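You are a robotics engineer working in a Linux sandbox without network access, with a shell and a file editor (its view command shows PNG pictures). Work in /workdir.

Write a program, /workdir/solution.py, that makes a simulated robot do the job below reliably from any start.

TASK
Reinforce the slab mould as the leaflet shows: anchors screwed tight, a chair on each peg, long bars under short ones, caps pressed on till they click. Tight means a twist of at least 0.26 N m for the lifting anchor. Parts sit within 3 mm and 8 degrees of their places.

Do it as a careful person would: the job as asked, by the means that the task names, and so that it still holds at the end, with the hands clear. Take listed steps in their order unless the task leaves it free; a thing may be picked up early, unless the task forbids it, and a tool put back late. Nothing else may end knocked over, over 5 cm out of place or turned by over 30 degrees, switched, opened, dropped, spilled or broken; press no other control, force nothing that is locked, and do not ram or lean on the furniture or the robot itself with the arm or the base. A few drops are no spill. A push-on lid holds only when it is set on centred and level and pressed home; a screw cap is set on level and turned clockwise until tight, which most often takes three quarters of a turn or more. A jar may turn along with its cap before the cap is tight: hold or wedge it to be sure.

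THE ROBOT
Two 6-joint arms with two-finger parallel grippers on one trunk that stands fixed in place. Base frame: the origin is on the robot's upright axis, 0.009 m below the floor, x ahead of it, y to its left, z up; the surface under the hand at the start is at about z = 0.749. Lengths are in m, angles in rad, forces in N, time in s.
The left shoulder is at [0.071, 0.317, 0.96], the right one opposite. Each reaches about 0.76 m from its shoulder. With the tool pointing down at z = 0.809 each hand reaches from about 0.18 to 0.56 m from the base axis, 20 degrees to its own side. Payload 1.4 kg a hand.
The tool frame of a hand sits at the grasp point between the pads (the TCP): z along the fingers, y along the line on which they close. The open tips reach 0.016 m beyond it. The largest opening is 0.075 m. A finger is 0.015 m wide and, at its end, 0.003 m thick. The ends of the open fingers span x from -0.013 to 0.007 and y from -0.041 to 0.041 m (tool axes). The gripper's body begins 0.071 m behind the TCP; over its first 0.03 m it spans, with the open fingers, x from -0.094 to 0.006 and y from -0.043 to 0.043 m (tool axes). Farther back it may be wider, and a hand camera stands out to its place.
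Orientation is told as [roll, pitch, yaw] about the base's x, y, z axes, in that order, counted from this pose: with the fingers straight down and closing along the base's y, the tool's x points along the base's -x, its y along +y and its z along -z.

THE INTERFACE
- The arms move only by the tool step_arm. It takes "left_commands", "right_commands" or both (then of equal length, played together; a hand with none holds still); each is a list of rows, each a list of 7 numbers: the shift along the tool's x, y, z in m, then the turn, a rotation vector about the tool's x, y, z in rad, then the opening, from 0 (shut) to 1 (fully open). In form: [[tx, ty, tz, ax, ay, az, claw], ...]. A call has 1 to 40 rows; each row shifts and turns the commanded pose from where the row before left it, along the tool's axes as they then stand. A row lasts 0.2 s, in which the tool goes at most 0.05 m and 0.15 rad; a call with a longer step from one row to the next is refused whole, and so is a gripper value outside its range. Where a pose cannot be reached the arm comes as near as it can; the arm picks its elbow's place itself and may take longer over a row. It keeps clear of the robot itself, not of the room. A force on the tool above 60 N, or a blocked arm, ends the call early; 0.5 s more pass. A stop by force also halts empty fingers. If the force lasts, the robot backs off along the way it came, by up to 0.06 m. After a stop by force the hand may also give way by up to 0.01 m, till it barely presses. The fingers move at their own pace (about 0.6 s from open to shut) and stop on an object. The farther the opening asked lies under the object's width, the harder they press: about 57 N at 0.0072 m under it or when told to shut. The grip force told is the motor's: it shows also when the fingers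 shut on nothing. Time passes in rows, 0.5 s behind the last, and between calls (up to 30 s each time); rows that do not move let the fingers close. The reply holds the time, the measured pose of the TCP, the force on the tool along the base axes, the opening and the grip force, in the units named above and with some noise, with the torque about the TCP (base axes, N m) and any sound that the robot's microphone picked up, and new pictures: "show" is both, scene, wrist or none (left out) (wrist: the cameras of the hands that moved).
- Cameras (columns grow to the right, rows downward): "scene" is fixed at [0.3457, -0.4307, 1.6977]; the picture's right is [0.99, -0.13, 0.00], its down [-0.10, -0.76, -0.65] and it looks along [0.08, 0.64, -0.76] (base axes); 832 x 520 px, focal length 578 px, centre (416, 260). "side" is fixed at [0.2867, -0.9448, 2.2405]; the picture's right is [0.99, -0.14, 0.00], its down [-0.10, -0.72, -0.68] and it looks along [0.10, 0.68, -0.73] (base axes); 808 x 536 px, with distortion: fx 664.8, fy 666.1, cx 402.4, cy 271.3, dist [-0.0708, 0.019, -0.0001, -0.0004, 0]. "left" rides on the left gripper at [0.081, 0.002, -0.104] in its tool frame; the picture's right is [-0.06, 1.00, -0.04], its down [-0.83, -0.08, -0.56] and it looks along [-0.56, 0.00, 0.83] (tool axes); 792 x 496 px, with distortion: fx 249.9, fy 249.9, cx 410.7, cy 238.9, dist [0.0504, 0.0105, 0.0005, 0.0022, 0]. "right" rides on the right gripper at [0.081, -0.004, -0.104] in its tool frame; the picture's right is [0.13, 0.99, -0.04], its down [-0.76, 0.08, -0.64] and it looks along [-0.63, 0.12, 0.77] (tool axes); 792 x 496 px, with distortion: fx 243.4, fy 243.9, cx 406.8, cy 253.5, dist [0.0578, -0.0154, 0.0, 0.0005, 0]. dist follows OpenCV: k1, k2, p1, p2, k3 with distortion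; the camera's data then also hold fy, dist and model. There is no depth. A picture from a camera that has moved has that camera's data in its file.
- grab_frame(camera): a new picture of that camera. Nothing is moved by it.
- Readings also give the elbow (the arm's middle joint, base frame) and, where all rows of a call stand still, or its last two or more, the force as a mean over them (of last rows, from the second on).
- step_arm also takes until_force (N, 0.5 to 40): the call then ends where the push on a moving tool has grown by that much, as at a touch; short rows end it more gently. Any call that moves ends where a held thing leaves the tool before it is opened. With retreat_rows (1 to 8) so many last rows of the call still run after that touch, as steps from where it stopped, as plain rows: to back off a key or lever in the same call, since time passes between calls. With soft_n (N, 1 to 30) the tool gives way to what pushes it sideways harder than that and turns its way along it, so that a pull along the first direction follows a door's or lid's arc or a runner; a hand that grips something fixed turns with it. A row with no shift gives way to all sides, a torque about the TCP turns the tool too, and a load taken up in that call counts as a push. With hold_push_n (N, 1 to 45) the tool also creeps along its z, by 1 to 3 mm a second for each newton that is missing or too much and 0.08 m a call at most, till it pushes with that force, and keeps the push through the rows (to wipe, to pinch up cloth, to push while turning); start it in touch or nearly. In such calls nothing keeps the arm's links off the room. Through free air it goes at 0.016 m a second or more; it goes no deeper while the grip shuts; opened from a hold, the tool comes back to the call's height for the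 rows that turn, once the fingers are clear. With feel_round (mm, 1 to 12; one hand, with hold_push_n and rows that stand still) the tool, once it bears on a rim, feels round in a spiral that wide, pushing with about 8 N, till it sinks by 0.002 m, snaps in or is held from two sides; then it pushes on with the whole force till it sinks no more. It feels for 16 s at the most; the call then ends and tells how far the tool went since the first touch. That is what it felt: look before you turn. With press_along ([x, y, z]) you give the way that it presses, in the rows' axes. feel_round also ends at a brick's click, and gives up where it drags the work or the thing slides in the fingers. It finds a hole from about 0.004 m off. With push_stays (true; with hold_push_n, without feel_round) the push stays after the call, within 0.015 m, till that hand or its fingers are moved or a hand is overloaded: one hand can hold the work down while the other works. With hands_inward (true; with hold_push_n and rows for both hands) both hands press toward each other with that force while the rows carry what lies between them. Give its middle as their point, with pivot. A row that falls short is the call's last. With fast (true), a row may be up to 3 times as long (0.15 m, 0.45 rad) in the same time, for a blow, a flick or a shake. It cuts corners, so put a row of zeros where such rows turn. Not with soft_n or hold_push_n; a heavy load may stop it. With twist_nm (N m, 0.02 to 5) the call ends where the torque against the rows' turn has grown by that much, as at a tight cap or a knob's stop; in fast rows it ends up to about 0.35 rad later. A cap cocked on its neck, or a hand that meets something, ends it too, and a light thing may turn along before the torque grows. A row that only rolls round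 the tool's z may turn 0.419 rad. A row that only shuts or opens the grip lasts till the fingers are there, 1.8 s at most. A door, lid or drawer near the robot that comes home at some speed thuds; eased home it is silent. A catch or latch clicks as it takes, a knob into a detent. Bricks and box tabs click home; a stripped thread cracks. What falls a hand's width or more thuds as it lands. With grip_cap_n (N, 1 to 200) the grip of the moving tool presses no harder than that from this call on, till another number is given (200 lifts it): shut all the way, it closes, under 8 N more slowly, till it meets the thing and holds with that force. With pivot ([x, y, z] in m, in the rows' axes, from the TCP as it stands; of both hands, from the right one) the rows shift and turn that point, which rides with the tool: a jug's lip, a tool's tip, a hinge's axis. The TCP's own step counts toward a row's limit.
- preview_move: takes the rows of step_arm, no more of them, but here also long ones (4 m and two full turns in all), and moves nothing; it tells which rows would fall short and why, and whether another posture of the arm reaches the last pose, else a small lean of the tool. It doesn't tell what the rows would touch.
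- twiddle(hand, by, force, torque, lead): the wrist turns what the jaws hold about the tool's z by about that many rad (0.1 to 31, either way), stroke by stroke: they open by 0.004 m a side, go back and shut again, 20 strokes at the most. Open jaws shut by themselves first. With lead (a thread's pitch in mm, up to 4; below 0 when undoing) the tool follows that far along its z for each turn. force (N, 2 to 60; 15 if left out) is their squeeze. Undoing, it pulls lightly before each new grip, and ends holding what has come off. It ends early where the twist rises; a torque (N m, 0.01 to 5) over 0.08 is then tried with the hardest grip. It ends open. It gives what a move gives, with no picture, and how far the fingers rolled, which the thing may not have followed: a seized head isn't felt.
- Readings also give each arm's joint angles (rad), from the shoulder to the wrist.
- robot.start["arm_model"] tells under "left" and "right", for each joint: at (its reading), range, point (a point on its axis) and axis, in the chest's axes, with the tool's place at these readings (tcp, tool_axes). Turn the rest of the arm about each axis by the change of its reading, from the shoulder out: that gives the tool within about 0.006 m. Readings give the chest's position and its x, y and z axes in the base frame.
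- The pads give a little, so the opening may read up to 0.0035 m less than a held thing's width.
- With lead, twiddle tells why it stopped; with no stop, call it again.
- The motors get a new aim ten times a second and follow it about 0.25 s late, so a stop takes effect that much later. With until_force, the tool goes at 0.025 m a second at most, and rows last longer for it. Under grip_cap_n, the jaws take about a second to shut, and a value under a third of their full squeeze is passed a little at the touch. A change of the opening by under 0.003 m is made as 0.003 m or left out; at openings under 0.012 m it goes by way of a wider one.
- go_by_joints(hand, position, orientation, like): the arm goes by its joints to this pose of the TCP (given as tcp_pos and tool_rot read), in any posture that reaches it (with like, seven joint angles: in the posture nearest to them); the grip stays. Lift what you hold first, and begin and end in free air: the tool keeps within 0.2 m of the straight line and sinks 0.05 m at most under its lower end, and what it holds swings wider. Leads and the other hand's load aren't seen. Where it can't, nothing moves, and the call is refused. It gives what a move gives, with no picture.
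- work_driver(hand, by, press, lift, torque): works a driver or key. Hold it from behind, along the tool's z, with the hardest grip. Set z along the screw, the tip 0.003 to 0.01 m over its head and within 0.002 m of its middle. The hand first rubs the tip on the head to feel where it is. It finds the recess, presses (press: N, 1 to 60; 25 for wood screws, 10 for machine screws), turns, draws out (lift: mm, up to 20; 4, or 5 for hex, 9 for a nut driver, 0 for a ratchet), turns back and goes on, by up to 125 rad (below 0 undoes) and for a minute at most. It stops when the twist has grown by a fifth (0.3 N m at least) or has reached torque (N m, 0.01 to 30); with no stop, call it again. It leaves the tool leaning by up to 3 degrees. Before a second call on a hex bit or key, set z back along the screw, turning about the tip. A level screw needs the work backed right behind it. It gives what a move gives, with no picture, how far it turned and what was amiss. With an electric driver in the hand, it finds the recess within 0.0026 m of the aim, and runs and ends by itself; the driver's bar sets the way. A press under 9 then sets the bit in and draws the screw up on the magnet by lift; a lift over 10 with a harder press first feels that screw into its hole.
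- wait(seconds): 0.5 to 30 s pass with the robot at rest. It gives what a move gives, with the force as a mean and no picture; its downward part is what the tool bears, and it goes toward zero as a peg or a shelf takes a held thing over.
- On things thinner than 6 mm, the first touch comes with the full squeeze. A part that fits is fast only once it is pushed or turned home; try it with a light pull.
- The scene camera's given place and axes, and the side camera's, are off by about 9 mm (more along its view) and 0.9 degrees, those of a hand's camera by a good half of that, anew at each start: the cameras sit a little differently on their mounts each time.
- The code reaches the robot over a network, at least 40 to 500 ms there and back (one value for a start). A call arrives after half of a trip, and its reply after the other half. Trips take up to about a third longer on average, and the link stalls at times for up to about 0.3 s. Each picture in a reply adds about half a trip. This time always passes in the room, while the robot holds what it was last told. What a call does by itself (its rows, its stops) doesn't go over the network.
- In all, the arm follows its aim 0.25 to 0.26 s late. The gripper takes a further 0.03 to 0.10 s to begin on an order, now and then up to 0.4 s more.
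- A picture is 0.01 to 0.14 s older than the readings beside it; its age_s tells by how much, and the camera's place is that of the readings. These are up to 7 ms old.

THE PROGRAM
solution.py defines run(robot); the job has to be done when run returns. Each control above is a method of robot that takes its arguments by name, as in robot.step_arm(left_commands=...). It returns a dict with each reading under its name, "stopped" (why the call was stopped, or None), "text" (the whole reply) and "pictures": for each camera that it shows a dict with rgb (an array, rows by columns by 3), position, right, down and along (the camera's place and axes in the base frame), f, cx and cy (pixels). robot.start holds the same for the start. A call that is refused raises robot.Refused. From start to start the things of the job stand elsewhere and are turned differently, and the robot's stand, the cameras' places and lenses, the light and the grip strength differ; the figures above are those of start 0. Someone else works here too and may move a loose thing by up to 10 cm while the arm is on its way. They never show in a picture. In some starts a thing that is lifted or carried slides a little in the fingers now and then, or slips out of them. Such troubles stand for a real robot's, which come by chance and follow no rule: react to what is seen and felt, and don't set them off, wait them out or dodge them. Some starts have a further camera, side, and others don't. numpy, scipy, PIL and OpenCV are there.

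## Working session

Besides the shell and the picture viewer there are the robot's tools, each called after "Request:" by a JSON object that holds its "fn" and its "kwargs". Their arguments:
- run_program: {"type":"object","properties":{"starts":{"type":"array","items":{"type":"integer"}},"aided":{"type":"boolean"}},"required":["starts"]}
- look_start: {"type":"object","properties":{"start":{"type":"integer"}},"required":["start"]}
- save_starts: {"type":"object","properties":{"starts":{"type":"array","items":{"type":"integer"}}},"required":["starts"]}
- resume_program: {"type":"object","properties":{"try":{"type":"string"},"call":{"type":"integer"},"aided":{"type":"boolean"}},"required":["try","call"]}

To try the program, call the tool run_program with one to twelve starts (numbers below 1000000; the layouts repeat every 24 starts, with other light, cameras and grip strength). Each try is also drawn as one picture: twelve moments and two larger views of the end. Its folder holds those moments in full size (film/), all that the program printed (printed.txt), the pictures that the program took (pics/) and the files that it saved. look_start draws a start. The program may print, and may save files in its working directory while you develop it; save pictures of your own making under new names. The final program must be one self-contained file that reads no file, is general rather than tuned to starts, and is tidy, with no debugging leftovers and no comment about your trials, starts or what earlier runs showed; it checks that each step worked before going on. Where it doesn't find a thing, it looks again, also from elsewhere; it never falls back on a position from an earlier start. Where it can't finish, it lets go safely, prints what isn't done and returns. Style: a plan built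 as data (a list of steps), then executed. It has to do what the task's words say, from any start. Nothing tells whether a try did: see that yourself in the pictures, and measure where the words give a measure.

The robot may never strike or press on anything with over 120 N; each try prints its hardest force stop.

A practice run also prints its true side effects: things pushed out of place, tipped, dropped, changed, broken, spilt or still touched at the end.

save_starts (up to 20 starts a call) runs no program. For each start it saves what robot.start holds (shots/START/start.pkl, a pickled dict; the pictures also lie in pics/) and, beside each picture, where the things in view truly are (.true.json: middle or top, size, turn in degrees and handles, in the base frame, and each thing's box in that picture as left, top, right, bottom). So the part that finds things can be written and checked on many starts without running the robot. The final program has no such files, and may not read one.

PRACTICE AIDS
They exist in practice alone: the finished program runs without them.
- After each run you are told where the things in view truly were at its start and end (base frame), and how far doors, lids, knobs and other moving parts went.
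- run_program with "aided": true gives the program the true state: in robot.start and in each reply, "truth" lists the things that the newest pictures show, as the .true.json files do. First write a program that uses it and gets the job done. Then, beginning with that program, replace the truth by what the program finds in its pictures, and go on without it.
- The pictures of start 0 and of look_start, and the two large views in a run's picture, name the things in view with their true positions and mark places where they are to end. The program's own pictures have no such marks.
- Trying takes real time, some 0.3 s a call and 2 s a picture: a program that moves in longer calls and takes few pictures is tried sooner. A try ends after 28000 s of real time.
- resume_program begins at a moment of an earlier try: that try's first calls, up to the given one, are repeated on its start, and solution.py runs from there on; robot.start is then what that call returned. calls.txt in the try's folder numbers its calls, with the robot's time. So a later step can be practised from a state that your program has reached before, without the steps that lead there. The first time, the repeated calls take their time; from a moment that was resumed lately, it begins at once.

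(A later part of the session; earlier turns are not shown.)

```bash
cd /workdir && cat src/s5_things.py src/s6_finding.py
```

```text
# ---------------------------------------------------------------------------- things

def ring(radius, height, angles=np.arange(24) * PI / 12):
    return np.c_[radius * np.cos(angles), radius * np.sin(angles), np.full(len(angles), height)]


def lathe(*profile):
    """A convex round piece from pairs of radius and height."""
    return np.vstack([ring(*pair) for pair in profile])


def prong(*profile):
    """A quarter of a round piece, cut back by half a slot's width on both sides."""
    return np.vstack([np.vstack([ring(r, z, np.linspace(np.arcsin(slot / r), np.arccos(slot / r), 5)),
                                 [slot, slot, z]]) for r, slot, z in profile])


@dataclass(eq=False)
class Solid:
    """A box, or a cylinder about its z, that the hands have to keep clear of."""
    pose: np.ndarray
    half: np.ndarray
    round: bool = False

    def distance(self, points):
        x, y, z = np.moveaxis(np.abs(apply(inv(self.pose), points)), -1, 0)
        spans = (np.hypot(x, y), z) if self.round else (x, y, z)
        over = np.array([span - half for span, half in zip(spans, self.half[-len(spans):])])
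        return np.sqrt((np.maximum(over, 0) ** 2).sum(0)) + np.minimum(over.max(0), 0)

    def hides(self, points, eye):
        """Whether the box round this solid lies between an eye and each point."""
        start, end = apply(inv(self.pose), eye), apply(inv(self.pose), points)
        shares = np.array([(side * self.half - start) / (end - start + 1e-12) for side in (-1, 1)])
        return np.maximum(shares.min(0).max(-1), 0) < np.minimum(shares.max(0).min(-1), 1)

    @cached_property
    def corners(self):
        return apply(self.pose, (lathe((1, -1), (1, 1)) if self.round else grid(*[[-1, 1]] * 3)) * self.half)


def box(corners, pose=np.eye(4)):
    return Solid(pose @ shift(*corners.mean(0)), np.ptp(corners, axis=0) / 2)


def room_among(solids, points, radii, most):
    """For each set of balls about some points, how far it stays from all the solids."""
    room = np.full(len(points), most)
    low, high = (points - radii[:, None]).min(1) - most, (points + radii[:, None]).max(1) + most
    for solid in solids:
        near = ((solid.corners.max(0) > low) & (solid.corners.min(0) < high)).all(1)
        if near.any():
            room[near] = np.minimum(room[near], (solid.distance(points[near]) - radii).min(1))
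    return room


@dataclass(eq=False)
class Kind:
    """A sort of thing: convex pieces in nominal millimetres about its middle and its z axis, the change of
    colour at its outline, the tilts at which it can rest, and the heights in the mould at which it may be propped."""
    name: str
    pieces: list
    edge: tuple
    shine: float = 0.0
    tilts: tuple = (0,)
    props: tuple = ()
    spins: int = 32

    @cached_property
    def half(self):
        return np.vstack(self.pieces).max(0)

    @cached_property
    def drums(self):
        """Radius, bottom and top of the cylinders round its pieces."""
        return np.unique(np.round([(norm(piece[:, :2], axis=1).max(), piece[:, 2].min(), piece[:, 2].max())
                                   for piece in self.pieces], 1), axis=0)

    @cached_property
    def twins(self):
        """The turns that leave it alike."""
        spun = turn(2, np.arange(self.spins) * 2 * PI / self.spins)
        return np.vstack([spun, spun @ turn(0, PI)]) if self in BARS else spun

    def contrast(self, rise):
        """How much a change of colour looks like the step from such a thing to its background."""
        return rise @ np.float32(self.edge) + self.shine * np.abs(rise @ np.float32([0.2, 0.4, 0.4]))


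PEGS = grid([60, -60], [0, -110, 110], [0])
STUDS = grid([0], [-55, 55], [0])
PEG_HEIGHT, STUD_HEIGHT, FLOOR_HEIGHT, WALL_HEIGHT = 8.2, 9.2, 21, 62.4
INNER, OUTER = np.array([120, 170]), np.array([138, 188])
WALLS = [grid(*span, [0, WALL_HEIGHT]) * [side, side, 1] for side in (-1, 1)
         for span in (([INNER[0], OUTER[0]], [-OUTER[1], OUTER[1]]), ([-OUTER[0], OUTER[0]], [INNER[1], OUTER[1]]))]
MOULD = Kind("mould", WALLS + [lathe((3.6, 0), (3.6, 5), (2.75, PEG_HEIGHT)) + peg for peg in PEGS]
             + [lathe((6, 0), (6, STUD_HEIGHT)) + stud for stud in STUDS], (0.3, 0.5, -1.2))
ANCHOR = Kind("anchor", [lathe((13, -28.2), (13, 18.3)), lathe((13, 18.3), (17.1, 22.3), (17.1, 28.2))],
              (1.0, 0, -1.0), shine=0.6, tilts=(PI / 2 - 0.081, 0, PI))
PRONGS = apply(turn(2, np.arange(4) * PI / 2), prong((15.7, 5.9, -3), (15.7, 5.9, 18.8), (15, 7.9, 23.4)))
CHAIR = Kind("chair", [lathe((20.5, -23.4), (20.5, -20.8)), lathe((15.7, -20.8), (15.7, -3)), *PRONGS],
             (1.2, 0, -0.8), tilts=(0, PI / 2 + 0.13, PI), spins=4)
CAP = Kind("cap", [lathe((19.6, -8), (19.6, 6), (18.4, 7.8))], (-1.0, 1.25, 0), tilts=(0, PI / 2, PI), props=(44,))
LONG_BAR, SHORT_BAR = BARS = [
    Kind(name, [lathe((3.6, -half), (4.8, 1.2 - half), (4.8, half - 1.2), (3.6, half))], (1.2, 0, -1.1),
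         shine=0.2, tilts=(PI / 2,), props=(20, 38, 56))
    for name, half in (("long bar", 155), ("short bar", 105))]
EDGE_BIAS = 0.25


@dataclass(eq=False)
class Thing:
    """A thing at its pose. Its size is the true length of a nominal millimetre."""
    kind: Kind
    pose: np.ndarray
    size: float
    match: float = 0.0
    seen: int = 0
    doubt: np.ndarray = None

    @property
    def middle(self):
        return self.pose[:3, 3]

    @property
    def axis(self):
        return self.pose[:3, 2]

    @property
    def spine(self):
        """Points along its axis from end to end."""
        return apply(self.pose, grid([0], [0], np.linspace(-1, 1, 9)) * self.solid.half)

    @property
    def pieces(self):
        return [apply(self.pose, piece * self.size) for piece in self.kind.pieces]

    @property
    def solid(self):
        return Solid(self.pose, self.kind.half * self.size, round=True)

    @cached_property
    def solids(self):
        return [Solid(self.pose @ shift(z=(low + high) / 2), np.array([radius, radius, (high - low) / 2]), True)
                for radius, low, high in self.kind.drums * self.size]

    @property
    def top(self):
        above = self.middle + np.outer(np.arange(0, 0.04, 0.0005), UP)
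        return above[np.min([solid.distance(above) for solid in self.solids], 0) < 0.0002][-1]

    def move(self, pose):
        self.pose = pose
        self.__dict__.pop("solids", None)

    def resting(self, spot, yaw, tilt):
        """This thing as it would rest on a spot."""
        turned = replace(self, pose=turn(2, yaw) @ turn(1, tilt))
        return replace(self, pose=shift(*spot - UP * np.vstack(turned.pieces)[:, 2].min()) @ turned.pose)

    def settled(self):
        """The pose that it rocks into, about its lowest point, when it is let go."""
        points, tilt = np.vstack(self.pieces), np.arctan2(norm(self.axis[:2]), self.axis[2])
        rock = min((rest - tilt for rest in self.kind.tilts), key=abs) * unit(np.cross(UP, self.axis))
        lowest = points[points[:, 2].argmin()]
        return nudged(shift(*lowest), np.r_[0, 0, 0, rock]) @ shift(*-lowest) @ self.pose

    def edges(self, view, mask, span, pivot):
        """How far the outline misses the edges in a view, which of them are clear, and how a step moves it."""
        points, normals = view.outline(self.pieces, mask)
        if len(points) == 0:
            return np.zeros((0, 11))
        pixels, depth = view.project(points), (points - view.eye) @ view.pose[:3, 2]
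        reach = np.clip(span * view.focus / np.median(depth), 2, 30)
        offsets, places = across(pixels, normals, reach)
        colours = view.colour(places)
        usable = sample(mask, places, False)
        miss, rise = edge_offsets(colours, offsets, lambda rise: self.kind.contrast(rise) * usable)
        push = np.c_[normals * view.focus, -((pixels - view.centre) * normals).sum(1)] @ view.pose[:3, :3].T
        push, lever = push / depth[:, None], points - pivot
        clear = rise > 3 + 0.06 * colours.mean((1, 2))
        return np.c_[miss, clear, clear / (1 + (3 * miss / reach) ** 2) ** 2 / reach ** 2,
                     push, np.cross(lever, push), (lever * push).sum(1), np.ones(len(miss))]

    def fitted(self, sights, spread, axes, spans, company=()):
        """This thing with its outline laid onto the edges in some pairs of view and mask.

        The spread tells how far place, turn and size may give, along the axes. The edges are sought
        within each of the spans in turn, and may all lie a little inside or outside of the outline.
        The company, triples of thing, view and mask, moves along with it.
        """
        basis = block_diag(axes, axes, np.eye(2))
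        prior = basis @ np.diag(np.maximum([*spread, EDGE_BIAS], 1e-5) ** -2) @ basis.T
        group = [(self, *sight) for sight in sights] + list(company)
        step, thing = np.zeros(8), self
        for span in spans:
            motion, rows = thing.pose @ inv(self.pose), [np.zeros((0, 11))]
            for member, view, mask in group:
                moved = Thing(member.kind, motion @ member.pose, thing.size)
                rows.append(moved.edges(view, mask, span * MM, thing.middle))
            rows = np.vstack(rows)
            (miss, clear, weights), slope = rows[:, :3].T, rows[:, 3:]
            doubt = inv(slope.T @ (slope * weights[:, None]) + prior)
            change = doubt @ (slope.T @ (weights * miss) - prior @ step)
            step = step + change
            match = (clear * np.exp(-((miss - slope @ change) / 1.3) ** 2)).sum() / max(len(rows), 25)
            thing = replace(self, pose=nudged(self.pose, step[:6]), size=self.size * (1 + step[6]),
                            match=match, seen=len(rows), doubt=np.sqrt(np.diag(doubt)))
        return thing


# ---------------------------------------------------------------------------- finding things

LEAFLET_HALF = np.array([0.155, 0.215, 0.004])


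def mosaic(sights, cells, feature, normal=UP):
    """Mean of a colour feature at some cells, favouring views from near and square on, and its weight."""
    total, weight = 0.0, 1e-9
    for view, mask in sights:
        pixels, towards = view.project(cells), view.eye - cells
        share = sample(mask, pixels, False) * (0.3 * (towards @ normal) / (towards ** 2).sum(-1)) ** 2
        total, weight = total + feature(view.colour(pixels)) * share, weight + share
    return total / weight, weight


def plane_cells(pose, half, pitch):
    """Cells in a rectangle about the origin of a pose; rows run along its x."""
    xs, ys = (np.arange(-round(h / pitch), round(h / pitch) + 1) * pitch for h in half)
    return apply(pose, grid(xs, ys, [0.0])).reshape(len(xs), len(ys), 3)


def peak(image):
    return np.unravel_index(np.argmax(image), image.shape)


def find_mould(views, height):
    """The mould, found by its yellow floor and fitted by its walls, pegs and studs."""
    sights, pitch = [(view, view.clear) for view in views], 0.005
    cells = plane_cells(shift(0.5, 0, height + 0.04), (0.5, 0.9), pitch)
    yellow, weight = mosaic(sights, cells, lambda colour: tint(colour, 1, 2))
    yellow = blur(np.where(weight > 0.05, np.maximum(yellow, np.median(yellow[weight > 1])), 0), 4)
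    yaws, scores = np.arange(-PI / 2, PI / 2, 0.04), []
    for yaw in yaws:
        inside = np.abs(plane_cells(turn(2, -yaw), (0.22, 0.22), pitch)[..., :2]) < INNER * MM
        scores.append(cv2.filter2D(yellow, -1, inside.all(-1) / inside.all(-1).sum()))
    best = peak(np.array(scores))
    mould = Thing(MOULD, shift(*cells[best[1:]][:2], height + FLOOR_HEIGHT * MM) @ turn(2, yaws[best[0]]), MM)
    for finest in (15, 8, 2):
        mould = mould.fitted(sights, [0.03, 0.03, 0.02, 0, 0, 0.2, 0.05], np.eye(3), np.geomspace(30, finest, 11))
    return mould


def find_leaflet(views, points, ground):
    """The board that leans behind the mould, found by its print and its brightness."""
    x, y, z = apply(inv(ground), points).T
    raised = points[(x > 0.17) & (x < 0.6) & (np.abs(y) < 0.4) & (z > 0.02) & (z < 0.3)]
    plane = fit_plane(raised, 0.003, lambda normals: np.abs(np.abs(normals[:, 2]) - 0.5) < 0.25)
    if plane is None:
        raise Trouble("the leaflet's board was not found")
    centre, normal, _ = plane
    face = shift(*centre) @ turn(2, heading(-normal)) @ turn(1, -np.arccos(normal[2]))
    face = face @ shift(LEAFLET_HALF[0] - (centre[2] - ground[2, 3]) / face[2, 0])
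    cells = plane_cells(face, (0.1, 0.45), 0.005)
    bright, _ = mosaic([(view, view.clear) for view in views], cells, lambda colour: colour[..., 0], normal)
    window = np.ones(round(2 * LEAFLET_HALF[1] / 0.005) | 1)
    middle = cells[len(cells) // 2, np.argmax(np.convolve(np.quantile(bright, 0.7, axis=0), window, "same"))]
    return Solid(frame(middle - normal * LEAFLET_HALF[2], face[:3, :3]), LEAFLET_HALF)


def find_rack(sights, ground, size):
    """The two rails and the spine of the bars' rack, which stands in line with the mould."""
    cells = plane_cells(ground @ shift(0, 330 * size, 18 * size), (84 * size, 136 * size), 2 * size)
    colour, _ = mosaic(sights, cells, lambda colour: np.moveaxis(colour, -1, 0))
    off_rail = np.abs(np.abs(np.arange(-84, 85, 2)) - 65)
    step = np.abs(colour[:, off_rail < 7].mean(1) - colour[:, np.abs(off_rail - 15) < 4].mean(1)).sum(0)
    middle = 330 + 2 * (np.argmax(np.convolve(np.minimum(step, np.median(step)), np.ones(97), "valid")) - 20)
    return [box((grid(xs, [-half, half], [0, top]) + [0, middle, 0]) * size, ground)
            for xs, half, top in (([-75, -55], 102, 25), ([55, 75], 102, 25), ([-55, 55], 18, 7))]


class Bench:
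    """What is known of the bench and of the things on it."""

    def __init__(self, views, points):
        self.mould = find_mould(views, np.median(points[np.abs(points[:, 2] - 0.75) < 0.05, 2]) - 0.005)
        if self.mould.match < 0.3:
            raise Trouble("the mould was not found")
        self.size = self.mould.size
        self.ground = self.mould.pose @ shift(z=-FLOOR_HEIGHT * self.size)
        self.height = self.ground[2, 3]
        self.leaflet = find_leaflet(views, points, self.ground)
        self.stand = np.vstack([self.leaflet.corners, self.leaflet.corners * [1, 1, 0] + UP * self.height
                                - 0.15 * self.leaflet.pose[:3, 2] * [1, 1, 0]])
        self.walls = [box(wall * [1, 1, 1 + FLOOR_HEIGHT / WALL_HEIGHT] * self.size, self.ground) for wall in WALLS]
        self.bumps = [box(piece * self.size, self.mould.pose) for piece in MOULD.pieces[len(WALLS):]]
        self.tall = self.walls + [self.leaflet, box(TRUNK)]
        self.parts, self.fixed = [], []
        sights = [(view, self.unhidden(view)) for view in views]
        self.rack = find_rack(sights, self.ground, self.size)
        tints, weight = mosaic(sights, plane_cells(self.ground, (0.2, 0.55), 0.01),
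                               lambda colour: np.array([tint(colour, 0, 1), tint(colour, 0, 2)]))
        self.tints = np.median(tints[:, weight > np.median(weight)], 1)

    @property
    def loose(self):
        return [part for part in self.parts if part not in self.fixed]

    def solids(self, but=None):
        return [solid for part in self.parts if part is not but for solid in part.solids]

    def clearance(self, poses, balls, but=None, most=0.04):
        """How far some balls stay from everything, at each of several poses.

        Height over the bench top or the mould's floor counts threefold, since fingertips have to go near them.
        """
        points = apply(poses, balls[:, :3])
        height = ((points - self.dropped(points))[..., 2] - balls[:, 3]).min(1)
        solids = self.tall + self.rack + self.bumps + self.solids(but)
        return np.minimum(3 * height, room_among(solids, points, balls[:, 3], most))

    def hides(self, points, eyes):
        return np.any([solid.hides(points, eyes) for solid in self.tall], 0)

    def worth(self, lens, cameras, points):
        """How well a camera like that of the view lens sees each point from each of several poses."""
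        eyes = cameras[:, None, :3, 3]
        seen = sample(1 - grow(lens.hand, 25), lens.project(points, cameras), False) * ~self.hides(points, eyes)
        towards = eyes - points
        return seen * np.clip(unit(towards)[..., 2], 0, 0.85) * 0.2 / np.maximum(norm(towards, axis=-1), 0.17)

    def unhidden(self, view, thing=None, but=None):
        """Mask of a view without the known parts and whatever else hides a thing, or the bench top."""
        solids = self.solids(but)
        if thing is None:
            pieces = [self.stand] + [solid.corners for solid in solids + self.walls]
        else:
            corners = thing.solid.corners
            level = corners[:, 2].min()
            solids += [solid for solid in self.walls + [self.leaflet] if solid.hides(corners, view.eye).any()]
            pieces = [np.maximum(solid.corners, [-np.inf, -np.inf, level]) for solid in solids
                      if solid.corners[:, 2].max() > level + 0.002]
        return view.clear & (1 - grow(view.cover(pieces), 2))

    def sights(self, views, thing, count, but=None):
        """The views that show a thing best and from different sides, each with its mask."""
        points, ranked = thing.spine, []
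        for view in views:
            seen = sample(view.clear, view.project(points), False) * ~self.hides(points, view.eye)
            towards = view.eye - thing.middle
            ranked.append((seen.mean() * np.sqrt(abs(towards[2])) / norm(towards) ** 1.5, unit(towards), view))
        chosen = []
        for worth, side, view in sorted(ranked, key=lambda entry: -entry[0]):
            if worth > 0.6 and len(chosen) < count and all(norm(side - other) > 0.25 for other, _ in chosen):
                chosen.append((side, view))
        return [(view, self.unhidden(view, thing, but)) for _, view in chosen]

    def likeness(self, kind, colour):
        """How much a colour is that of a kind of part and not of the bench: red for caps, else grey."""
        if kind is CAP:
            return np.clip((tint(colour, 0, 1) - self.tints[0] - 0.05) / 0.15, 0, 1)
        return np.clip(1.3 * (0.8 - tint(colour, 0, 2) / self.tints[1]), 0, 1)

    def in_mould(self, points):
        return (np.abs(apply(inv(self.ground), points)[..., :2]) < OUTER * self.size).all(-1)

    def dropped(self, points):
        """Points let down onto the mould's floor or the bench top."""
        return points * [1, 1, 0] + UP * (self.height + self.in_mould(points)[..., None] * FLOOR_HEIGHT * self.size)


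def spots(image, cells, length, radius):
    """Places and directions in which a mosaic shows a stroke of some half length and radius, best first."""
    pitch = norm(cells[1, 0] - cells[0, 0])
    yaws, scores = np.arange(0, PI, 0.004 / (length + 0.001)), []
    for yaw in yaws:
        x, y, _ = np.moveaxis(plane_cells(turn(2, -yaw), [length + 3 * radius] * 2, pitch), -1, 0)
        away = np.hypot(np.maximum(np.abs(x) - length, 0), y) / radius
        inside, around = away < 1, (away > 1.8) & (away < 2.8)
        scores.append(cv2.filter2D(image, -1, inside / inside.sum() - around / around.sum()))
    score, best = np.max(scores, 0), np.argmax(scores, 0)
    while score.max() > 0.12:
        spot, yaw = cells[peak(score)], yaws[best[peak(score)]] + heading(cells[1, 0] - cells[0, 0])
        yield score.max(), spot, yaw
        local = np.abs(apply(inv(shift(*spot) @ turn(2, yaw)), cells))
        score[np.hypot(np.maximum(local[..., 0] - length, 0), local[..., 1]) < 2 * radius] = 0


def freedom(thing, slide, swing):
    """Spread and axes for fitting a resting part. A bar may also lie high, low or aslant; a fallen chair may roll."""
    loose, rolls = thing.kind in BARS, thing.kind is CHAIR and abs(thing.axis[2]) < 0.5
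    axes = turn(2, heading(thing.axis)) @ turn(1, -np.arcsin(thing.axis[2] * rolls))
    spread = [slide, slide, slide / 2 * loose + slide / 8 * rolls, swing * rolls, swing / 10 * loose, swing, 0]
    return np.array(spread), axes[:3, :3]


def ends_sought(bench, sights, bar):
    """A bar slid along its axis to where its grey shows.

    It has no match unless the grey ends there too, and a poor one if neither end is seen.
    """
    half, reach = round(bar.kind.half[2] / 2), 20
    along = np.arange(-half - 2 * reach, half + 2 * reach + 1) * 2 * bar.size
    grey, weight = mosaic(sights, apply(bar.pose, np.outer(along, UP)), lambda colour: bench.likeness(bar.kind, colour))
    seen, slides = weight > 0.05, np.arange(-reach, reach + 1)
    votes = np.convolve(((grey - np.quantile(grey, 0.8) / 2) * seen)[reach:-reach], np.ones(2 * half + 1), "valid")
    slide = slides[np.argmax(votes - 0.1 * np.abs(slides))]
    ends = len(along) // 2 + slide + np.multiply.outer([1, -1], half + np.multiply.outer([-1, 1], np.arange(4, 18)))
    inside, beyond = np.median(np.where(seen[ends], grey[ends], [[1], [0]]), -1).T
    most = (1 if seen[ends[..., :3]].any(2).all(1).any() else 0.45) * ((inside - beyond).min() > 0.2)
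    return replace(bar, pose=bar.pose @ shift(z=2 * slide * bar.size), match=min(bar.match, most))


def faced(sights, cap):
    """A cap, turned over if the views speak for that. Unlike its top, its hollow is dark just inside the rim."""
    votes = 0.02 * cap.axis[2] ** 2
    for view, mask in sights:
        facing = unit(view.eye - cap.middle) @ cap.axis
        pose = cap.fitted([(view, mask)], np.repeat([0.003, 0], [3, 4]), np.eye(3), (5, 3, 2)).pose
        rings = np.array([ring(radius, 8 * np.sign(facing)) for radius in (14.7, 17.5)])
        pixels = view.project(apply(pose, rings * cap.size))
        clear = sample(mask, pixels, False).all(0)
        if clear.mean() > 0.5:
            inner, outer = view.colour(pixels)[:, clear, 0] + 1
            shade = min(np.quantile(inner / outer, 0.4), 0.9)
            note("face", facing, norm(view.eye - cap.middle), float(shade)) if shade < 0.8 and abs(facing) > 0.7 and cap.match > 0.5 else None  # DEBUG
            votes += facing ** 7 * (shade - 0.73) * 0.3 / norm(view.eye - cap.middle)
    return cap if votes >= 0 else replace(cap, pose=cap.pose @ turn(0, PI))


def recognise(bench, views, kind, tilt, spot, yaw):
    """The part of some kind and tilt that best fits what the views show at a spot. In the mould it may be propped."""
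    spans = (9, 6, 4, 3)
    if kind in BARS:
        starts = grid([0], [0, 8, 16], [0], [0, -0.14, 0.14, -0.28, 0.28] if bench.in_mould(spot) else [0], [0])
    elif tilt % PI == 0:
        starts = grid([0], [0], np.arange(3 if kind is CHAIR else 1) * PI / 6, [0], [0])
    elif kind is ANCHOR:
        starts = grid([-8, 0, 8], [0], [0, PI], [0], [0])
    else:
        starts, spans = grid([0], [0], np.arange(10) * PI / 5, [0], [0, PI / 4]), np.geomspace(18, 3, 9)
    rest = Thing(kind, np.eye(4), bench.size).resting(np.zeros(3), 0, tilt)
    guesses = [replace(rest, pose=shift(*spot) @ turn(2, yaw) @ shift(x * MM, 0, z * MM) @ turn(2, angle)
                       @ turn(1, slope) @ rest.pose @ turn(2, spin)) for x, z, angle, slope, spin in starts]
    sights = bench.sights(views, guesses[0], 6)
    best = max((guess.fitted(sights[:3], *freedom(guess, 0.01, 0.3), spans) for guess in guesses),
               key=lambda guess: guess.match)
    best = best.fitted(sights, *freedom(best, 0.005, 0.15), (5, 3, 2, 2))
    if bench.in_mould(spot) and len(sights) >= 3:
        propped = best.fitted(sights, np.repeat([0.008, 0.25, 0], [3, 3, 1]), np.eye(3), np.geomspace(12, 2, 9))
        best = propped if propped.match > best.match + 0.1 else best
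    if kind in BARS and sights:
        points = np.vstack(best.pieces)
        best.move(shift(z=max((bench.dropped(points) - points)[:, 2].max(), 0)) @ best.pose)
        return ends_sought(bench, sights, best)
    return faced(sights, best) if kind is CAP else best


def find_parts(bench, views, wanted):
    """Add parts of the wanted kinds to the bench. Returns the kinds still missing, and doubtful finds.

    They are sought low down at each of their tilts, and then at the height of each thing that may prop them.
    """
    wanted, doubtful = list(wanted), []
    plane = plane_cells(bench.mould.pose @ shift(0.08), (0.35, 0.6), 0.003)
    for attempt, kind in itertools.product(range(4), (CAP, LONG_BAR, SHORT_BAR, CHAIR, ANCHOR)):
        ways = ([(tilt, bench.dropped(plane)) for tilt in kind.tilts]
                + [(kind.tilts[0], plane + prop * bench.size * UP) for prop in kind.props])
        if kind not in wanted or attempt >= len(ways):
            continue
        tilt, cells = ways[attempt]
        height = 0.05 if kind is ANCHOR and not tilt else 0.014
        image, weight = mosaic([(view, bench.unhidden(view)) for view in views], cells + height * UP,
                               lambda colour: bench.likeness(kind, colour))
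        radius = np.clip(kind.half[0], 6, 14)
        length = max(kind.half[2] - radius, 0) * abs(np.sin(tilt))
        found = spots(np.float32(image * np.minimum(weight / 0.1, 1)), cells, length * bench.size, radius * bench.size)
        found = [(score, recognise(bench, views, kind, tilt, spot, yaw))
                 for score, spot, yaw in itertools.islice(found, min(len(wanted), 2 * wanted.count(kind)) + 6)]
        for score, part in sorted(found, key=lambda find: -find[0] / 2 - find[1].match):
            if any(np.median(other.solid.distance(part.spine)) < 3 * MM for other in bench.parts):
                continue
            if part.match < 0.5 or part.match + score < 1.0 or part.seen < 120:
                doubtful.append(part)
            elif kind in wanted:
                bench.parts.append(part)
                wanted.remove(kind)
    return wanted, sorted(doubtful, key=lambda part: -part.match)
```

```bash
cd /workdir && cat src/s7_moving.py src/s8a_planning.py
```

```text
# ---------------------------------------------------------------------------- moving about

PARKED = {"left": np.array([0.9, 0.0, 1.6, 1.4, 0.0, 0.0]), "right": np.array([-0.9, 0.0, 1.6, 1.4, 0.0, 0.0])}
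FREE_AIR, SAG_PER_NEWTON = 0.025, 0.022
WEIGHT = {ANCHOR: 2.0, CHAIR: 0.2, CAP: 0.1, LONG_BAR: 1.9, SHORT_BAR: 1.3}
ROBOT = [box(np.vstack([TRUNK, TRUNK - 0.01 * UP])),
         *(Solid(pose, np.array([0.05, 0.05, 0.12]), True) for pose in SHOULDERS.values())]
WRIST_MOTOR = np.array([[-0.075, 0, 0, 0.041]])


def loop(corners, spacing):
    """Points along a closed polygon."""
    return np.vstack([np.linspace(a, b, int(norm(b - a) / spacing) + 1, endpoint=False)
                      for a, b in zip(corners, np.roll(corners, -1, 0))])


def hand_balls(arm, shut, wide):
    """Balls that stand for a hand whose fingers move between two openings."""
    order, points = [0, 1, 3, 2], []
    tip, root = (FINGER[rows][order] + np.outer([0, 1, 1, 0], [0, (wide - shut) / 2, 0])
                 for rows in (slice(0, 4), slice(4, 12, 2)))
    for share in np.linspace(0, 1, 9) ** 1.5:
        points += both_fingers(loop(tip + (root - tip) * share, 0.009 + 0.02 * share), shut)
    points = np.vstack(points + [loop(HAND_BODY[k::2][order], 0.025) for k in (0, 1)])
    stalk = np.linspace([*arm.mount[:3, 3], 0.022], [0, 0, -0.125, 0.012], 5)
    wrist = np.linspace([-0.044, 0, -0.125, 0.04], [-0.044, 0, -0.24, 0.045], 5)
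    return np.vstack([np.c_[points, 0.03 * (FINGER[0, 2] - points[:, 2])], stalk, wrist])


def part_balls(part, pose):
    """Balls that stand for a part at some pose."""
    radius, _, half = part.solid.half
    if part.kind in BARS:
        return np.c_[apply(pose, grid([0], [0], np.linspace(radius - half, half - radius, 40))), np.full(40, radius)]
    points = np.vstack(part.kind.pieces)[::2] * part.size
    return np.c_[apply(pose, points), np.zeros(len(points))]


def arm_room(bench, arm, joints, tools, hand):
    """How far the motor that stands out from the wrist stays from everything, in each of some postures, and
    the hand from where the robot, which goes by its readings, would stop it short of itself."""
    wrists = tools @ shift(*-WRIST_TO_TCP) @ turn(2, -joints[:, 5])
    points = apply(SHOULDERS[arm.name] @ forward(joints), hand[:, :3])
    return np.minimum(bench.clearance(wrists, WRIST_MOTOR), 2 * (room_among(ROBOT, points, hand[:, 3], 0.03) - 0.009))


class Mover:
    """Takes the hands through free air and points their cameras."""

    def __init__(self, rig, bench):
        self.rig, self.bench = rig, bench
        self.random = np.random.default_rng(0)

    def balls(self, arm):
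        hand = hand_balls(arm, arm.gap, max(arm.gap, arm.opening))
        return hand if arm.held is None else np.vstack([hand, part_balls(arm.held, arm.hold)])

    def room(self, arm, joints):
        """How far hand and load stay from everything in each of some postures."""
        tools, hand = arm.pose_at(joints), hand_balls(arm, arm.gap, max(arm.gap, arm.opening))
        return np.minimum(self.bench.clearance(tools, self.balls(arm), arm.held),
                          arm_room(self.bench, arm, joints, tools, hand))

    def shortfall(self, arm, path):
        """By how much a joint path lacks room. It may begin in a tight place, if it leads away from it."""
        joints = np.vstack([np.linspace(a, b, int(np.abs(b - a).max() / 0.08) + 8) for a, b in zip(path, path[1:])])
        room, places = self.room(arm, joints), arm.pose_at(joints)[:, :3, 3]
        return (np.minimum(0.8 * room[0] + 0.12 * norm(places - places[0], axis=1), FREE_AIR) - room).max()

    def roomiest(self, arm, paths):
        """The first of some paths that has room, or else the one that comes nearest to it."""
        tried = []
        for path in paths:
            tried.append((self.shortfall(arm, path), len(tried), path))
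            if tried[-1][0] <= 0:
                break
        if not tried or min(tried)[0] > 0.012:
            raise Trouble("no free way was found for the hand")
        return min(tried)[2]

    def way_up(self, arm, joints):
        """A joint path from a posture to one in which hand and load are above everything, even as they sag."""
        pose, balls = arm.pose_at(joints), self.balls(arm)
        level = self.bench.height + (FLOOR_HEIGHT + WALL_HEIGHT) * self.bench.size + FREE_AIR

        def lowest(poses):
            return (apply(poses, balls[:, :3])[..., 2] - balls[:, 3]).min(-1)

        if lowest(pose) > level and self.room(arm, joints[None])[0] > FREE_AIR:
            return [joints]
        outward = turn(2, joints[0])[:3, :3]
        boldness = np.linspace(0, 1.5, 300)[:, None]
        steps = self.random.normal([-0.05, 0, 0.03, 0, -0.15, 0], [0.07, 0.05, 0.03, 0.1, 0.25, 0.1], (300, 6))
        rise = level + 0.01 + (SAG_PER_NEWTON * WEIGHT[arm.held.kind] if arm.held else 0) - lowest(pose)
        steps = (steps * boldness) @ block_diag(outward, outward).T + np.eye(6)[2] * rise
        poses = np.array([nudged(pose, step) for step in steps])
        ends = arm.joints_for(poses)
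        ends = ends[(joint_room(ends) > 0.02) & (lowest(poses) > level)]
        return self.roomiest(arm, [[joints, end] for end in ends[self.room(arm, ends) > FREE_AIR][:80]])

    def route(self, arm, goal):
        rise, fall = self.way_up(arm, arm.links), self.way_up(arm, goal)
        a, b = rise[-1], fall[-1]
        high = np.r_[(a + b)[0] / 2, 0.3, 1.2, 1.4, 0, (a + b)[5] / 2]
        vias = (a + b) / 2 + np.linspace(0.2, 1.2, 40)[:, None] * (self.random.normal(high, 0.2, (40, 6)) - (a + b) / 2)
        over = self.roomiest(arm, [[a, b]] + [[a, via, b] for via in vias[joint_room(vias) > 0.02]])
        return rise[1:] + over[1:] + fall[-2::-1]

    def park(self, arms):
        for arm in arms:
            if np.abs(arm.links - PARKED[arm.name]).max() > 0.1:
                self.follow(arm, self.route(arm, PARKED[arm.name]))

    def go(self, arm, goal, look=False):
        """Take an arm to some joint angles, with the other arm parked."""
        self.park([other for other in self.rig.arms if other is not arm])
        self.rig.command(arm, arm.command)
        arm.drift, arm.bias = np.eye(4), np.zeros(6)
        return self.follow(arm, self.route(arm, goal), look=look)

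    def follow(self, arm, path, pace=0.7, **options):
        stop, views = self.rig.play({arm: path}, pace, **options)
        if arm.held and arm.gap < 0.003:
            raise Lost(arm.held)
        if stop:
            raise Trouble(f"the {arm.name} hand was stopped: {stop}")
        return views

    def look_at(self, points, need=1.0, arms=None, unlike=(), square_to=np.zeros(3)):
        """Take a picture from where some points show best: unlike some earlier views, and square to a line."""
        options = []
        for arm in arms or self.rig.arms:
            joints = self.random.uniform([-0.6, -0.3, 0.5, 0.6, -0.5, -1.9], [0.6, 1.3, 2.4, 1.5, 0.5, 1.9], (4000, 6))
            aims = self.random.choice(points, len(joints), p=None if np.isscalar(need) else need / need.sum())
            joints[:, 0] = np.clip(joints[:, 0] + heading(aims - arm.base[:3, 3]), -1.3, 1.3)
            poses = arm.pose_at(joints)
            fair = (np.abs(poses[:, 2, 3] - self.bench.height - 0.2) < 0.1) & (poses[:, 2, 2] < -0.55)
            joints, cameras = joints[fair][:700], poses[fair][:700] @ arm.mount
            merit = (self.bench.worth(arm.lens, cameras, points) * need).sum(1)
            sides = unit(cameras[:, :3, 3] - points.mean(0))
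            for view in unlike:
                merit *= np.minimum(norm(sides - unit(view.eye - points.mean(0)), axis=1) / 0.7, 1)
            merit *= (1 - 0.04 * np.abs(joints - arm.links).max(1)) / (1 + (4 * sides @ square_to) ** 2)
            options += [(merit[k], arm, joints[k]) for k in np.argsort(-merit)[:150]]
        for _, arm, joints in sorted(options, key=lambda option: -option[0]):
            tool, hand = arm.pose_at(joints[None]), hand_balls(arm, 0, FULL_GAP)
            height = (apply(tool, hand[:, :3])[..., 2] - hand[:, 3]).min() - self.bench.height
            room = min(self.bench.clearance(tool, hand), arm_room(self.bench, arm, joints[None], tool, hand))
            if min(room, height - 0.05) > FREE_AIR:
                arm.opening = FULL_GAP
                return self.go(arm, joints, look=True)[0]
        raise Trouble("no place to look from was found")


# ---------------------------------------------------------------------------- choosing grasps

HOVER, OVERHEAD = 0.055, 0.048
LEAST_MARGIN = 0.004
SHORTEST_STROKE = 8
WIDTHS = {ANCHOR: (26, 34.2), CHAIR: (29, 31.4), CAP: (39.3, 39.3), LONG_BAR: (10, 10), SHORT_BAR: (10, 10)}
SPANS = {ANCHOR: (-28, 28), CHAIR: (-20, 21), CAP: (-8, 6.5), LONG_BAR: (-50, 50), SHORT_BAR: (-50, 50)}
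DRAG_GAPS = {ANCHOR: 0, CHAIR: 0.011, CAP: 0, LONG_BAR: 0, SHORT_BAR: 0}
LONGEST_DRAG = 0.09
LENS = np.array([0.081, 0, -0.104])


def holds_of(part):
    """The ways to hold a part, as its poses in the tool's frame, with the cost of each.

    The pads close across the part's axis, which passes them at some depth beyond the TCP. The pitch
    is the angle by which the fingers lean away from that axis. The part had better not crowd the camera.
    """
    all_round = np.arange(-20, 21) * 0.12
    if part.kind in BARS:
        along, spin, pitch, depth = grid([-32, 0, 32], [0], PI / 2 + np.arange(-3, 8) * 0.13, [8, 12.5]).T
        cost = np.abs(along) / 100 + (depth - 8) / 10
    elif part.kind is CHAIR:
        along, spin, pitch, depth = grid([-2, 13], np.arange(6) * PI / 12, all_round, [8]).T
        cost = (along + 2) / 25 + 0.3 * np.abs(spin - PI / 4)
    elif part.kind is CAP:
        along, spin, pitch, depth = grid([-4, 0, 2.5, 4.5], [0], all_round, [8]).T
        cost = np.abs(along) / 20
    else:
        along, spin, pitch, depth = grid([-6, 23], [0], all_round, [8]).T
        by_shank = np.where((pitch < -0.65) | (pitch > 1.25), 0, np.inf)
        cost = np.where(along < 0, by_shank, 1.0 * (np.abs(pitch) > 0.65))
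    tools = shift(z=along * part.size) @ turn(2, spin) @ turn(1, PI - pitch) @ shift(z=-depth * MM)
    cost += 2.5 * (part.solid.distance(apply(part.pose @ tools, LENS[None])[:, 0]) < 0.025)
    return inv(tools[cost < np.inf]), cost[cost < np.inf]


def raised(tools, height):
    """Tool poses lifted along the plane between the fingers."""
    closing = tools[..., :3, 1]
    return shift(*np.moveaxis(unit(UP - closing * closing[..., 2:]) * np.expand_dims(height, -1), -1, 0)) @ tools


def slant(tools):
    """The cost of tool poses that don't point straight down."""
    return np.where(tools[..., 2, 2] < -0.4, 1.2 * (1 + tools[..., 2, 2]) + 0.5 * np.abs(tools[..., 2, 1]), np.inf)


def strain(joints):
    """The cost of postures near a joint's limit or with a straight elbow, where the arm is least exact."""
    room = joint_room(joints)
    return np.where(room > 0.03, 4 * np.maximum(0.15 - room, 0) + 2 * np.maximum(0.8 - joints[..., 2], 0), np.inf)


@dataclass
class Touch:
    """How a hand is to be laid to a part, and at what cost.

    A part that it can't lift it is to drag some way, or to shove with a bar that it takes up as a stick.
    """
    arm: Arm
    part: Thing
    tool: np.ndarray
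    cost: float
    opening: float = None
    drag: np.ndarray = field(default_factory=lambda: np.zeros(3))
    stick: object = None


@dataclass
class Leg:
    """One carry on a part's way: its grasp, where the part is put, and the cost of the whole way."""
    grasp: Touch
    target: np.ndarray
    cost: float


def cheapest(options):
    return min(options, key=lambda option: option.cost)


class Planner:
    """Chooses grasps, and places to put a part down for another grasp."""

    def __init__(self, arms, bench):
        self.arms, self.bench = arms, bench
        self.random = np.random.default_rng(1)
        self.failed, self.origins = [], []

    @cached_property
    def limits(self):
        """The rectangle, square to the mould, round all that stood on the bench at first. There surely is a top."""
        bench = self.bench
        corners = [solid.corners for solid in bench.walls + bench.rack] + [part.middle for part in bench.parts]
        foot = bench.leaflet.corners[np.argsort(bench.leaflet.corners[:, 2])[:4]]
        bounds = np.quantile(apply(inv(bench.ground), np.vstack([*corners, foot])), [0, 1], 0)
        return box(bounds + [-UP, UP], bench.ground)

    def balls(self, arm, part, margin=LEAST_MARGIN):
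        narrow, wide = np.array(WIDTHS[part.kind]) * part.size
        return hand_balls(arm, narrow + 2 * LEAST_MARGIN, wide + 2 * margin)

    def opening(self, arm, part, tool):
        """An opening that leaves the fingers about as much room outside as inside."""
        for margin in (0.014, 0.011, 0.008, 0.006, LEAST_MARGIN):
            if self.bench.clearance(raised(tool[None], 0.003), self.balls(arm, part, margin), part)[0] > 0.6 * margin:
                break
        return WIDTHS[part.kind][1] * part.size + 2 * margin

    def misgiving(self, tools):
        """The extra cost of tool poses like those at which something has failed."""
        return sum(1.5 * (norm((tools - failed) * [1, 1, 1, 12], axis=(-2, -1)) < 0.6) for failed in self.failed)

    def costs(self, arm, tools, balls, but, steep=True):
        """The cost of taking each of some tool poses from above."""
        cost = slant(tools) if steep else np.zeros(tools.shape[:-2])
        for height, weight, least in ((0, 1, 0.0015), (HOVER, 0.2, 0.004)):
            fair = cost < np.inf
            poses = raised(tools[fair], height)
            joints = arm.joints_for(poses, rounds=2)
            extra = weight * strain(joints)
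            able = extra < np.inf
            room = np.minimum(self.bench.clearance(poses[able], balls, but, most=0.02),
                              arm_room(self.bench, arm, joints[able], poses[able], balls))
            extra[able] += np.where(room > least, (0.0035 / np.maximum(room, least)) ** 2, np.inf)
            cost[fair] += extra
        fair = cost < np.inf
        cost[fair] += 0.1 * strain(arm.joints_for(shift(z=OVERHEAD) @ tools[fair], rounds=2))
        return cost + self.misgiving(tools)

    def reach(self, arm, part, pose, holds, sweep=0):
        """For each hold, the cost and the tool pose of the best grasp of a part at a pose.

        With a sweep, the hand must be able to turn the part clockwise through so many of its twins.
        """
        tools = pose @ part.kind.twins @ inv(holds)[:, None]
        cost = self.costs(arm, tools, self.balls(arm, part), part)
        cost = np.max([np.roll(cost, step, 1) for step in range(sweep + 1)], 0)
        return cost.min(1), tools[np.arange(len(holds)), cost.argmin(1)]

    def best_sweep(self, arm, part, pose, holds, sweeps):
        """Cost, tool pose and sweep of the best grasp, where longer sweeps are worth some cost."""
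        options = []
        for sweep in sweeps:
            cost, tools = self.reach(arm, part, pose, holds, sweep)
            options.append((cost.min() + 8 / (sweep + 1), tools[cost.argmin()], sweep))
        return min(options, key=lambda option: option[0])

    def stages(self, part, tilts, count):
        """Some roomy places on the bench top and the mould's floor where a part could rest."""
        bench, tries = self.bench, 150 * count
        extents = np.array([[0.3, 0.55, 0], [*INNER * MM, 0]])[(self.random.random(tries) < 0.3).astype(int)]
        spots = bench.dropped(apply(bench.ground, self.random.uniform(-extents, extents)))
        rests = np.array([part.resting(np.zeros(3), 0, tilt).pose for tilt in tilts])
        poses = shift(*spots.T) @ turn(2, self.random.uniform(-PI, PI, tries)) @ self.random.choice(rests, tries)
        balls = part_balls(part, np.eye(4))
        points = apply(poses, balls[::3, :3])
        bumps = apply(bench.mould.pose, np.vstack([PEGS, STUDS]) * bench.size)[:, :2]
        poses = poses[(self.limits.distance(points).max(1) < -0.01) & (self.stretch(spots) < 0.54)
                      & (norm(points[:, :, None, :2] - bumps, axis=-1).min((1, 2)) > 0.018)]
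        room = bench.clearance(shift(z=0.012) @ poses, balls, part, most=0.03)
        return poses[room > self.random.uniform(0.012, 0.026, len(poses))][:count]

    def perches(self, bar, count):
        """Some places where a bar would lie across the mould's walls, even if it rolled a little."""
        bench, tries = self.bench, 40 * count
        radius, _, half = bar.solid.half
        spots = shift(*self.random.uniform(-INNER, INNER, (tries, 2)).T * bench.size, WALL_HEIGHT * bench.size + radius)
        poses = bench.mould.pose @ spots @ turn(2, self.random.uniform(0, PI, tries)) @ turn(1, PI / 2)
        along = np.outer([-half, half], np.arange(4, 15) / 16).ravel()
        under = apply(poses, grid([radius + MM], [-0.015, 0.015], along))
        borne = np.min([wall.distance(under) for wall in bench.walls], 0) < 0
        return poses[borne.reshape(tries, 4, -1).any(2).all(1)][:count]

    def berths(self, bar):
        """The free places outside of the mould from which such a bar has been taken."""
        others = self.bench.solids(but=bar)
        return [was.pose for was in self.origins if was.kind is bar.kind and not self.bench.in_mould(was.middle)
                and all(solid.distance(was.middle) > 0.01 for solid in others)]

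    def stretch(self, points):
        """How far some points are from the nearer shoulder."""
        return np.min([norm((points - arm.base[:3, 3])[..., :2], axis=-1) for arm in self.arms], 0)

    def next_leg(self, parts, goal):
        """The first carry of the cheapest way that takes one of some parts to a goal, maybe over stages."""
        part, carrier = parts[0], next((arm for arm in self.arms if arm.held), None)
        holds, own = holds_of(part)
        sweep = SHORTEST_STROKE * (part.kind is ANCHOR)

        def table(thing, pose, arms, holds):
            grasps = [self.reach(arm, thing, pose, holds, sweep * (pose is goal)) for arm in arms]
            cost, tools = map(np.array, zip(*grasps))
            if pose is goal:
                cost = 2 * cost + np.where((sweep > 0) & (holds[:, 2, 2] > -0.8), np.inf, 0)
            return cost, tools

        starts = [] if carrier else [table(thing, thing.pose, self.arms, holds) for thing in parts]
        stand_in = part if len(parts) == 1 else replace(part)
        stops, costs, laden = [], [], []
        for count, tilts, enough in ((0, [0], 3.6), (20, [0], 5.2), (40, [0], 6.5), (60, part.kind.tilts[:2], 0)):
            stages = self.perches(part, count) if count and part.kind in BARS else self.stages(stand_in, tilts, count)
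            for pose in stages if count else [goal]:
                stops.append(pose)
                costs.append(table(stand_in, pose, self.arms, holds)[0])
                laden += [table(part, pose, [carrier], carrier.hold[None])[0].item()] if carrier else []
            between = np.array([(row + costs + own).min((1, 2)) + 1 for row in costs])
            onward = np.r_[0, np.min(between + np.r_[0, between[0, 1:]], 1)[1:]]
            legs = [Leg(None, stop, 1 + cost + rest) for stop, cost, rest in zip(stops, laden, onward)]
            for thing, (cost, tools) in zip(parts, starts):
                total = 1 + cost + own + costs + onward[:, None, None]
                stop, arm, hold = peak(-total)
                grasp = Touch(self.arms[arm], thing, tools[arm, hold], cost[arm, hold])
                legs.append(Leg(grasp, stops[stop], total.min()))
            if cheapest(legs).cost < enough or starts and min(cost.min() for cost, _ in starts) == np.inf:
                break
        return cheapest(legs)

    def put_away(self, arm):
        """The leg to where a held part can be let go with the least fall, however it is held.

        If it can be, the mould is kept free and the part rests in its usual way. A bar goes back to the rack.
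        """
        part = arm.held
        poses = self.stages(part, part.kind.tilts[0] + PI * np.linspace(-1, 1, 41) ** 3, 200)
        lifts = 0.014 * self.random.random(len(poses)) ** 3
        falls = lifts - (poses[:, 2, :3] @ np.vstack(part.kind.pieces).T).min(1) * part.size
        upset = np.abs(np.arccos(poses[:, 2, 2].clip(-1, 1)) - part.kind.tilts[0])
        costs = (150 * (falls - falls.min(initial=1)) + 1.5 * self.bench.in_mould(poses[:, :3, 3])
                 + 2.5 * (upset > 0.5) + 4 * (upset > 1.8))
        options = list(zip(shift(z=lifts) @ poses, costs))
        if part.kind in BARS:
            options += [(pose @ shift(z=slide), 20 * abs(slide) - 3)
                        for pose in self.berths(part) for slide in np.arange(-3, 4) * 0.01]
            options += [(pose, 3) for pose in self.perches(part, 40)]
        return cheapest(Leg(None, pose, cost + self.reach(arm, part, pose, arm.hold[None])[0].item())
                        for pose, cost in options)

    def breed(self, touch, propose, bounds):
        """A touch with the best tool pose that can be bred from random choices within some bounds.

        Propose gives the tool poses of some choices, and their own costs. A touch that lacks room costs 9 or more.
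        """
        arm, part, drag = touch.arm, touch.part, touch.drag
        balls = hand_balls(arm, touch.opening, touch.opening)
        stations = [(0, 0), (HOVER, 0), (0.015, 0), (0.035, 0)] + [(0, 1), (0, 0.33), (0, 0.67), (HOVER, 1)] * any(drag)
        choices = self.random.uniform(-bounds, bounds, (15000, len(bounds)))
        for spread in np.outer(0.8 ** np.arange(12), np.minimum(bounds / 4, 0.17)):
            tools, cost = propose(*choices.T)
            hidden = self.bench.hides(part.middle, (raised(tools, HOVER) @ arm.mount)[:, :3, 3])
            cost, room = cost + slant(tools) + self.misgiving(tools) + 0.7 * hidden, np.ones(len(cost))
            for height, share in stations:
                fair = np.flatnonzero((cost < np.inf) & (room > -0.012))
                poses = shift(*share * drag) @ raised(tools[fair], height)
                joints = arm.joints_for(poses, rounds=2)
                cost[fair] += strain(joints) / len(stations)
                able = cost[fair] < np.inf
                fair, poses, joints = fair[able], poses[able], joints[able]
                clearance = self.bench.clearance(poses, balls, part if drag.any() else None, most=0.008)
                room[fair] = np.min([room[fair], clearance, arm_room(self.bench, arm, joints, poses, balls)], 0)
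            cost += (0.003 / np.maximum(room, MM)) ** 2 + 3000 * np.maximum(MM - room, 0)
            best = choices[np.argsort(cost)[:np.clip((cost < np.inf).sum(), 1, 30)]]
            choices = np.vstack([best, self.random.normal(self.random.choice(best, 250), spread).clip(-bounds, bounds)])
        return replace(touch, tool=tools[cost.argmin()], cost=touch.cost + (cost.min() if cost.min() < 9 else np.inf))

    def awkward_grasps(self, part):
        """Grasps for a part that none of the usual holds fits. Their bite is how far its axis lies within the pads.

        A fallen chair or cap is best taken from near its top, so that it can be stood up.
        """
        narrow, wide = np.array(WIDTHS[part.kind]) * part.size
        low, high = np.array(SPANS[part.kind]) * part.size
        line, fallen = np.linspace(low, high, 60), int(part.kind in (CHAIR, CAP) and part.axis[2] < 0.5)

        def propose(spin, pitch, lean, along, inset, aside):
            square = shift(inset, aside, along) @ turn(1, PI - pitch) @ shift(z=-0.008)
            x, _, z = np.moveaxis(apply(inv(square), np.outer(line, UP)) - FINGER[0, 2] * UP, -1, 0)
            within = np.min([FINGER[2, 0] - x, -z, 0.8 * (x + FINGER[2, 0]) - 0.6 * z], 0)
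            bite = np.minimum(within, np.minimum(line - low, high - line)).max(1)
            cost = (0.003 / np.maximum(bite, MM)) ** 2 + 3 * np.abs(lean) + fallen * np.abs(np.abs(pitch) - 1)
            return (part.pose @ turn(2, spin) @ shift(z=along) @ turn(0, lean) @ shift(z=-along) @ square,
                    np.where(bite > MM, cost, np.inf))

        bounds = np.array([4, 3, 0.4, high + 0.008, 0.012, 0.004])
        openings = [narrow + 0.008, wide + 0.011] + [wide + 0.022] * fallen
        return [self.breed(Touch(arm, part, None, 0, opening), propose, bounds)
                for arm in self.arms for opening in openings]

    def ways_out(self, part):
        """For each direction in which a part can slide, the best shift that way and its cost."""
        bench, balls, (holds, own) = self.bench, part_balls(part, np.eye(4)), holds_of(part)
        lengths = np.arange(1, 21) * 0.015
        for way in ring(1, 0, np.arange(16) * PI / 8) @ bench.ground[:3, :3].T:
            poses = shift(*np.outer(way, np.r_[0, lengths])) @ part.pose
            room = bench.clearance(shift(z=0.003) @ poses, balls, part)
            free = np.cumprod((room[1:] > min(room[0], 0.003) - MM) & (self.limits.distance(poses[1:, :3, 3]) < MM))
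            options = []
            for k in filter(free.item, (0, 1, 3, 5, 8, 11, 15, 19)):
                spot = poses[k + 1, :3, 3]
                cramped = max(0.07 - min(solid.distance(spot + 0.04 * UP) for solid in bench.tall), 0)
                far = max(self.stretch(spot) - 0.58, 0)
                grasp = min((self.reach(arm, part, poses[k + 1], holds)[0] + own).min() for arm in self.arms)
                options.append((min(grasp, 6 if k > 1 else 8) + 20 * (cramped + far) + 9 * lengths[k], lengths[k]))
                if grasp < 1.5:
                    break
            if options:
                yield way * min(options)[1], min(options)[0]

    def drags(self, part, way, cost):
        """Ways to drag a part toward a better place by its top: with both fingertips, or with one of an open hand."""
        top = part.top
        spread = np.eye(3)[:2] * 0.013 if abs(part.axis[2]) > 0.5 else np.outer([0.025, 0], part.axis)

        def propose(azimuth, tilt, yaw, *place):
            turns = turn(2, azimuth) @ turn(1, PI - tilt) @ turn(2, azimuth - yaw)
            corners = apply(turns, np.vstack(both_fingers(FINGER_AS_SEEN[0][:4], opening)[fingers]))
            weights = np.exp(-corners[..., 2:] / MM)
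            spots = top + np.transpose(place) @ spread - (corners * weights).sum(1) / weights.sum(1)
            return shift(*spots.T) @ turns, 2 * np.hypot(*place) ** 2

        for opening, fingers in ((DRAG_GAPS[part.kind], slice(2)), (0.052, slice(1)), (0.052, slice(1, 2))):
            for length, arm in itertools.product((LONGEST_DRAG, 0.025), self.arms):
                touch = Touch(arm, part, None, cost + 1.5 * (length < LONGEST_DRAG) + 3 * (fingers != slice(2)),
                              opening, way * min(1, length / norm(way)))
                yield touch, propose, np.array([2, 1.15, 4, 1, 1])

    def shoves(self, part, way, cost):
        """Ways to shove a part toward a better place with a bar that is held nearly upright, its foot leading."""
        bench, behind = self.bench, ((part.middle - np.vstack(part.pieces)) @ unit(way)).max() + 0.012
        spots = bench.dropped(part.middle + apply(turn(2, heading(way)), grid([-behind], [0, -0.004, 0.004], [0])))
        spot = spots[bench.clearance(shift(*spots.T), np.array([[0, 0, 0.01, 0]]), part, most=0.025).argmax()]
        bars, shares = [bar for bar in bench.loose if bar.kind in BARS], np.linspace(0, 1, int(norm(way) / 0.02) + 2)
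        for bar, arm, lean in itertools.product(bars, self.arms, (0, 0.25)):
            spin = np.cross(UP, lean * unit(spot - arm.base[:3, 3]) - 0.2 * unit(way))
            upright = nudged(shift(*spot), np.r_[0.007 * UP, spin]) @ shift(z=bar.solid.half[2])
            holds = np.array([hold for hold, own in zip(*holds_of(bar)) if own < 0.4])
            grasp, grasps = self.reach(arm, bar, bar.pose, holds)
            if grasp.min() > 3 or bench.clearance(upright[None], part_balls(bar, np.eye(4)), bar)[0] < 0.004:
                continue
            tools, balls = upright @ bar.kind.twins @ inv(holds)[:, None], self.balls(arm, bar) + [0, 0, 0, 0.008]
            stations = [self.costs(arm, shift(*share * way) @ tools, balls, bar, steep=False) for share in shares]
            total = (np.maximum.accumulate(stations) + (grasp + 8 * (1 - shares[:, None]))[..., None])[1:]
            last, hold, twin = peak(-total)
            yield Touch(arm, part, tools[hold, twin], cost + lean + total.min(), None, way * shares[1 + last],
                        Touch(arm, bar, grasps[hold], grasp[hold]))

    def last_resort(self, part):
        """The best way to get at a part that lies badly: an awkward grasp, a shove or a drag.

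        A drag may tip a chair, and an anchor tends to roll away from under it.
        """
        best = cheapest(self.awkward_grasps(part))
        ways = sorted(self.ways_out(part), key=lambda way: way[1]) if best.cost > 2.7 else []
        for rank, (way, cost) in enumerate(ways):
            if part.kind not in BARS and cost + 1 < best.cost:
                best = cheapest([best, *self.shoves(part, way, cost + 1)])
            for touch, propose, bounds in self.drags(part, way, cost + (3 if part.kind in (ANCHOR, CHAIR) else -1)):
                if rank < 4 and touch.cost + 1 < best.cost:
                    best = cheapest([best, self.breed(touch, propose, bounds)])
        return best
```

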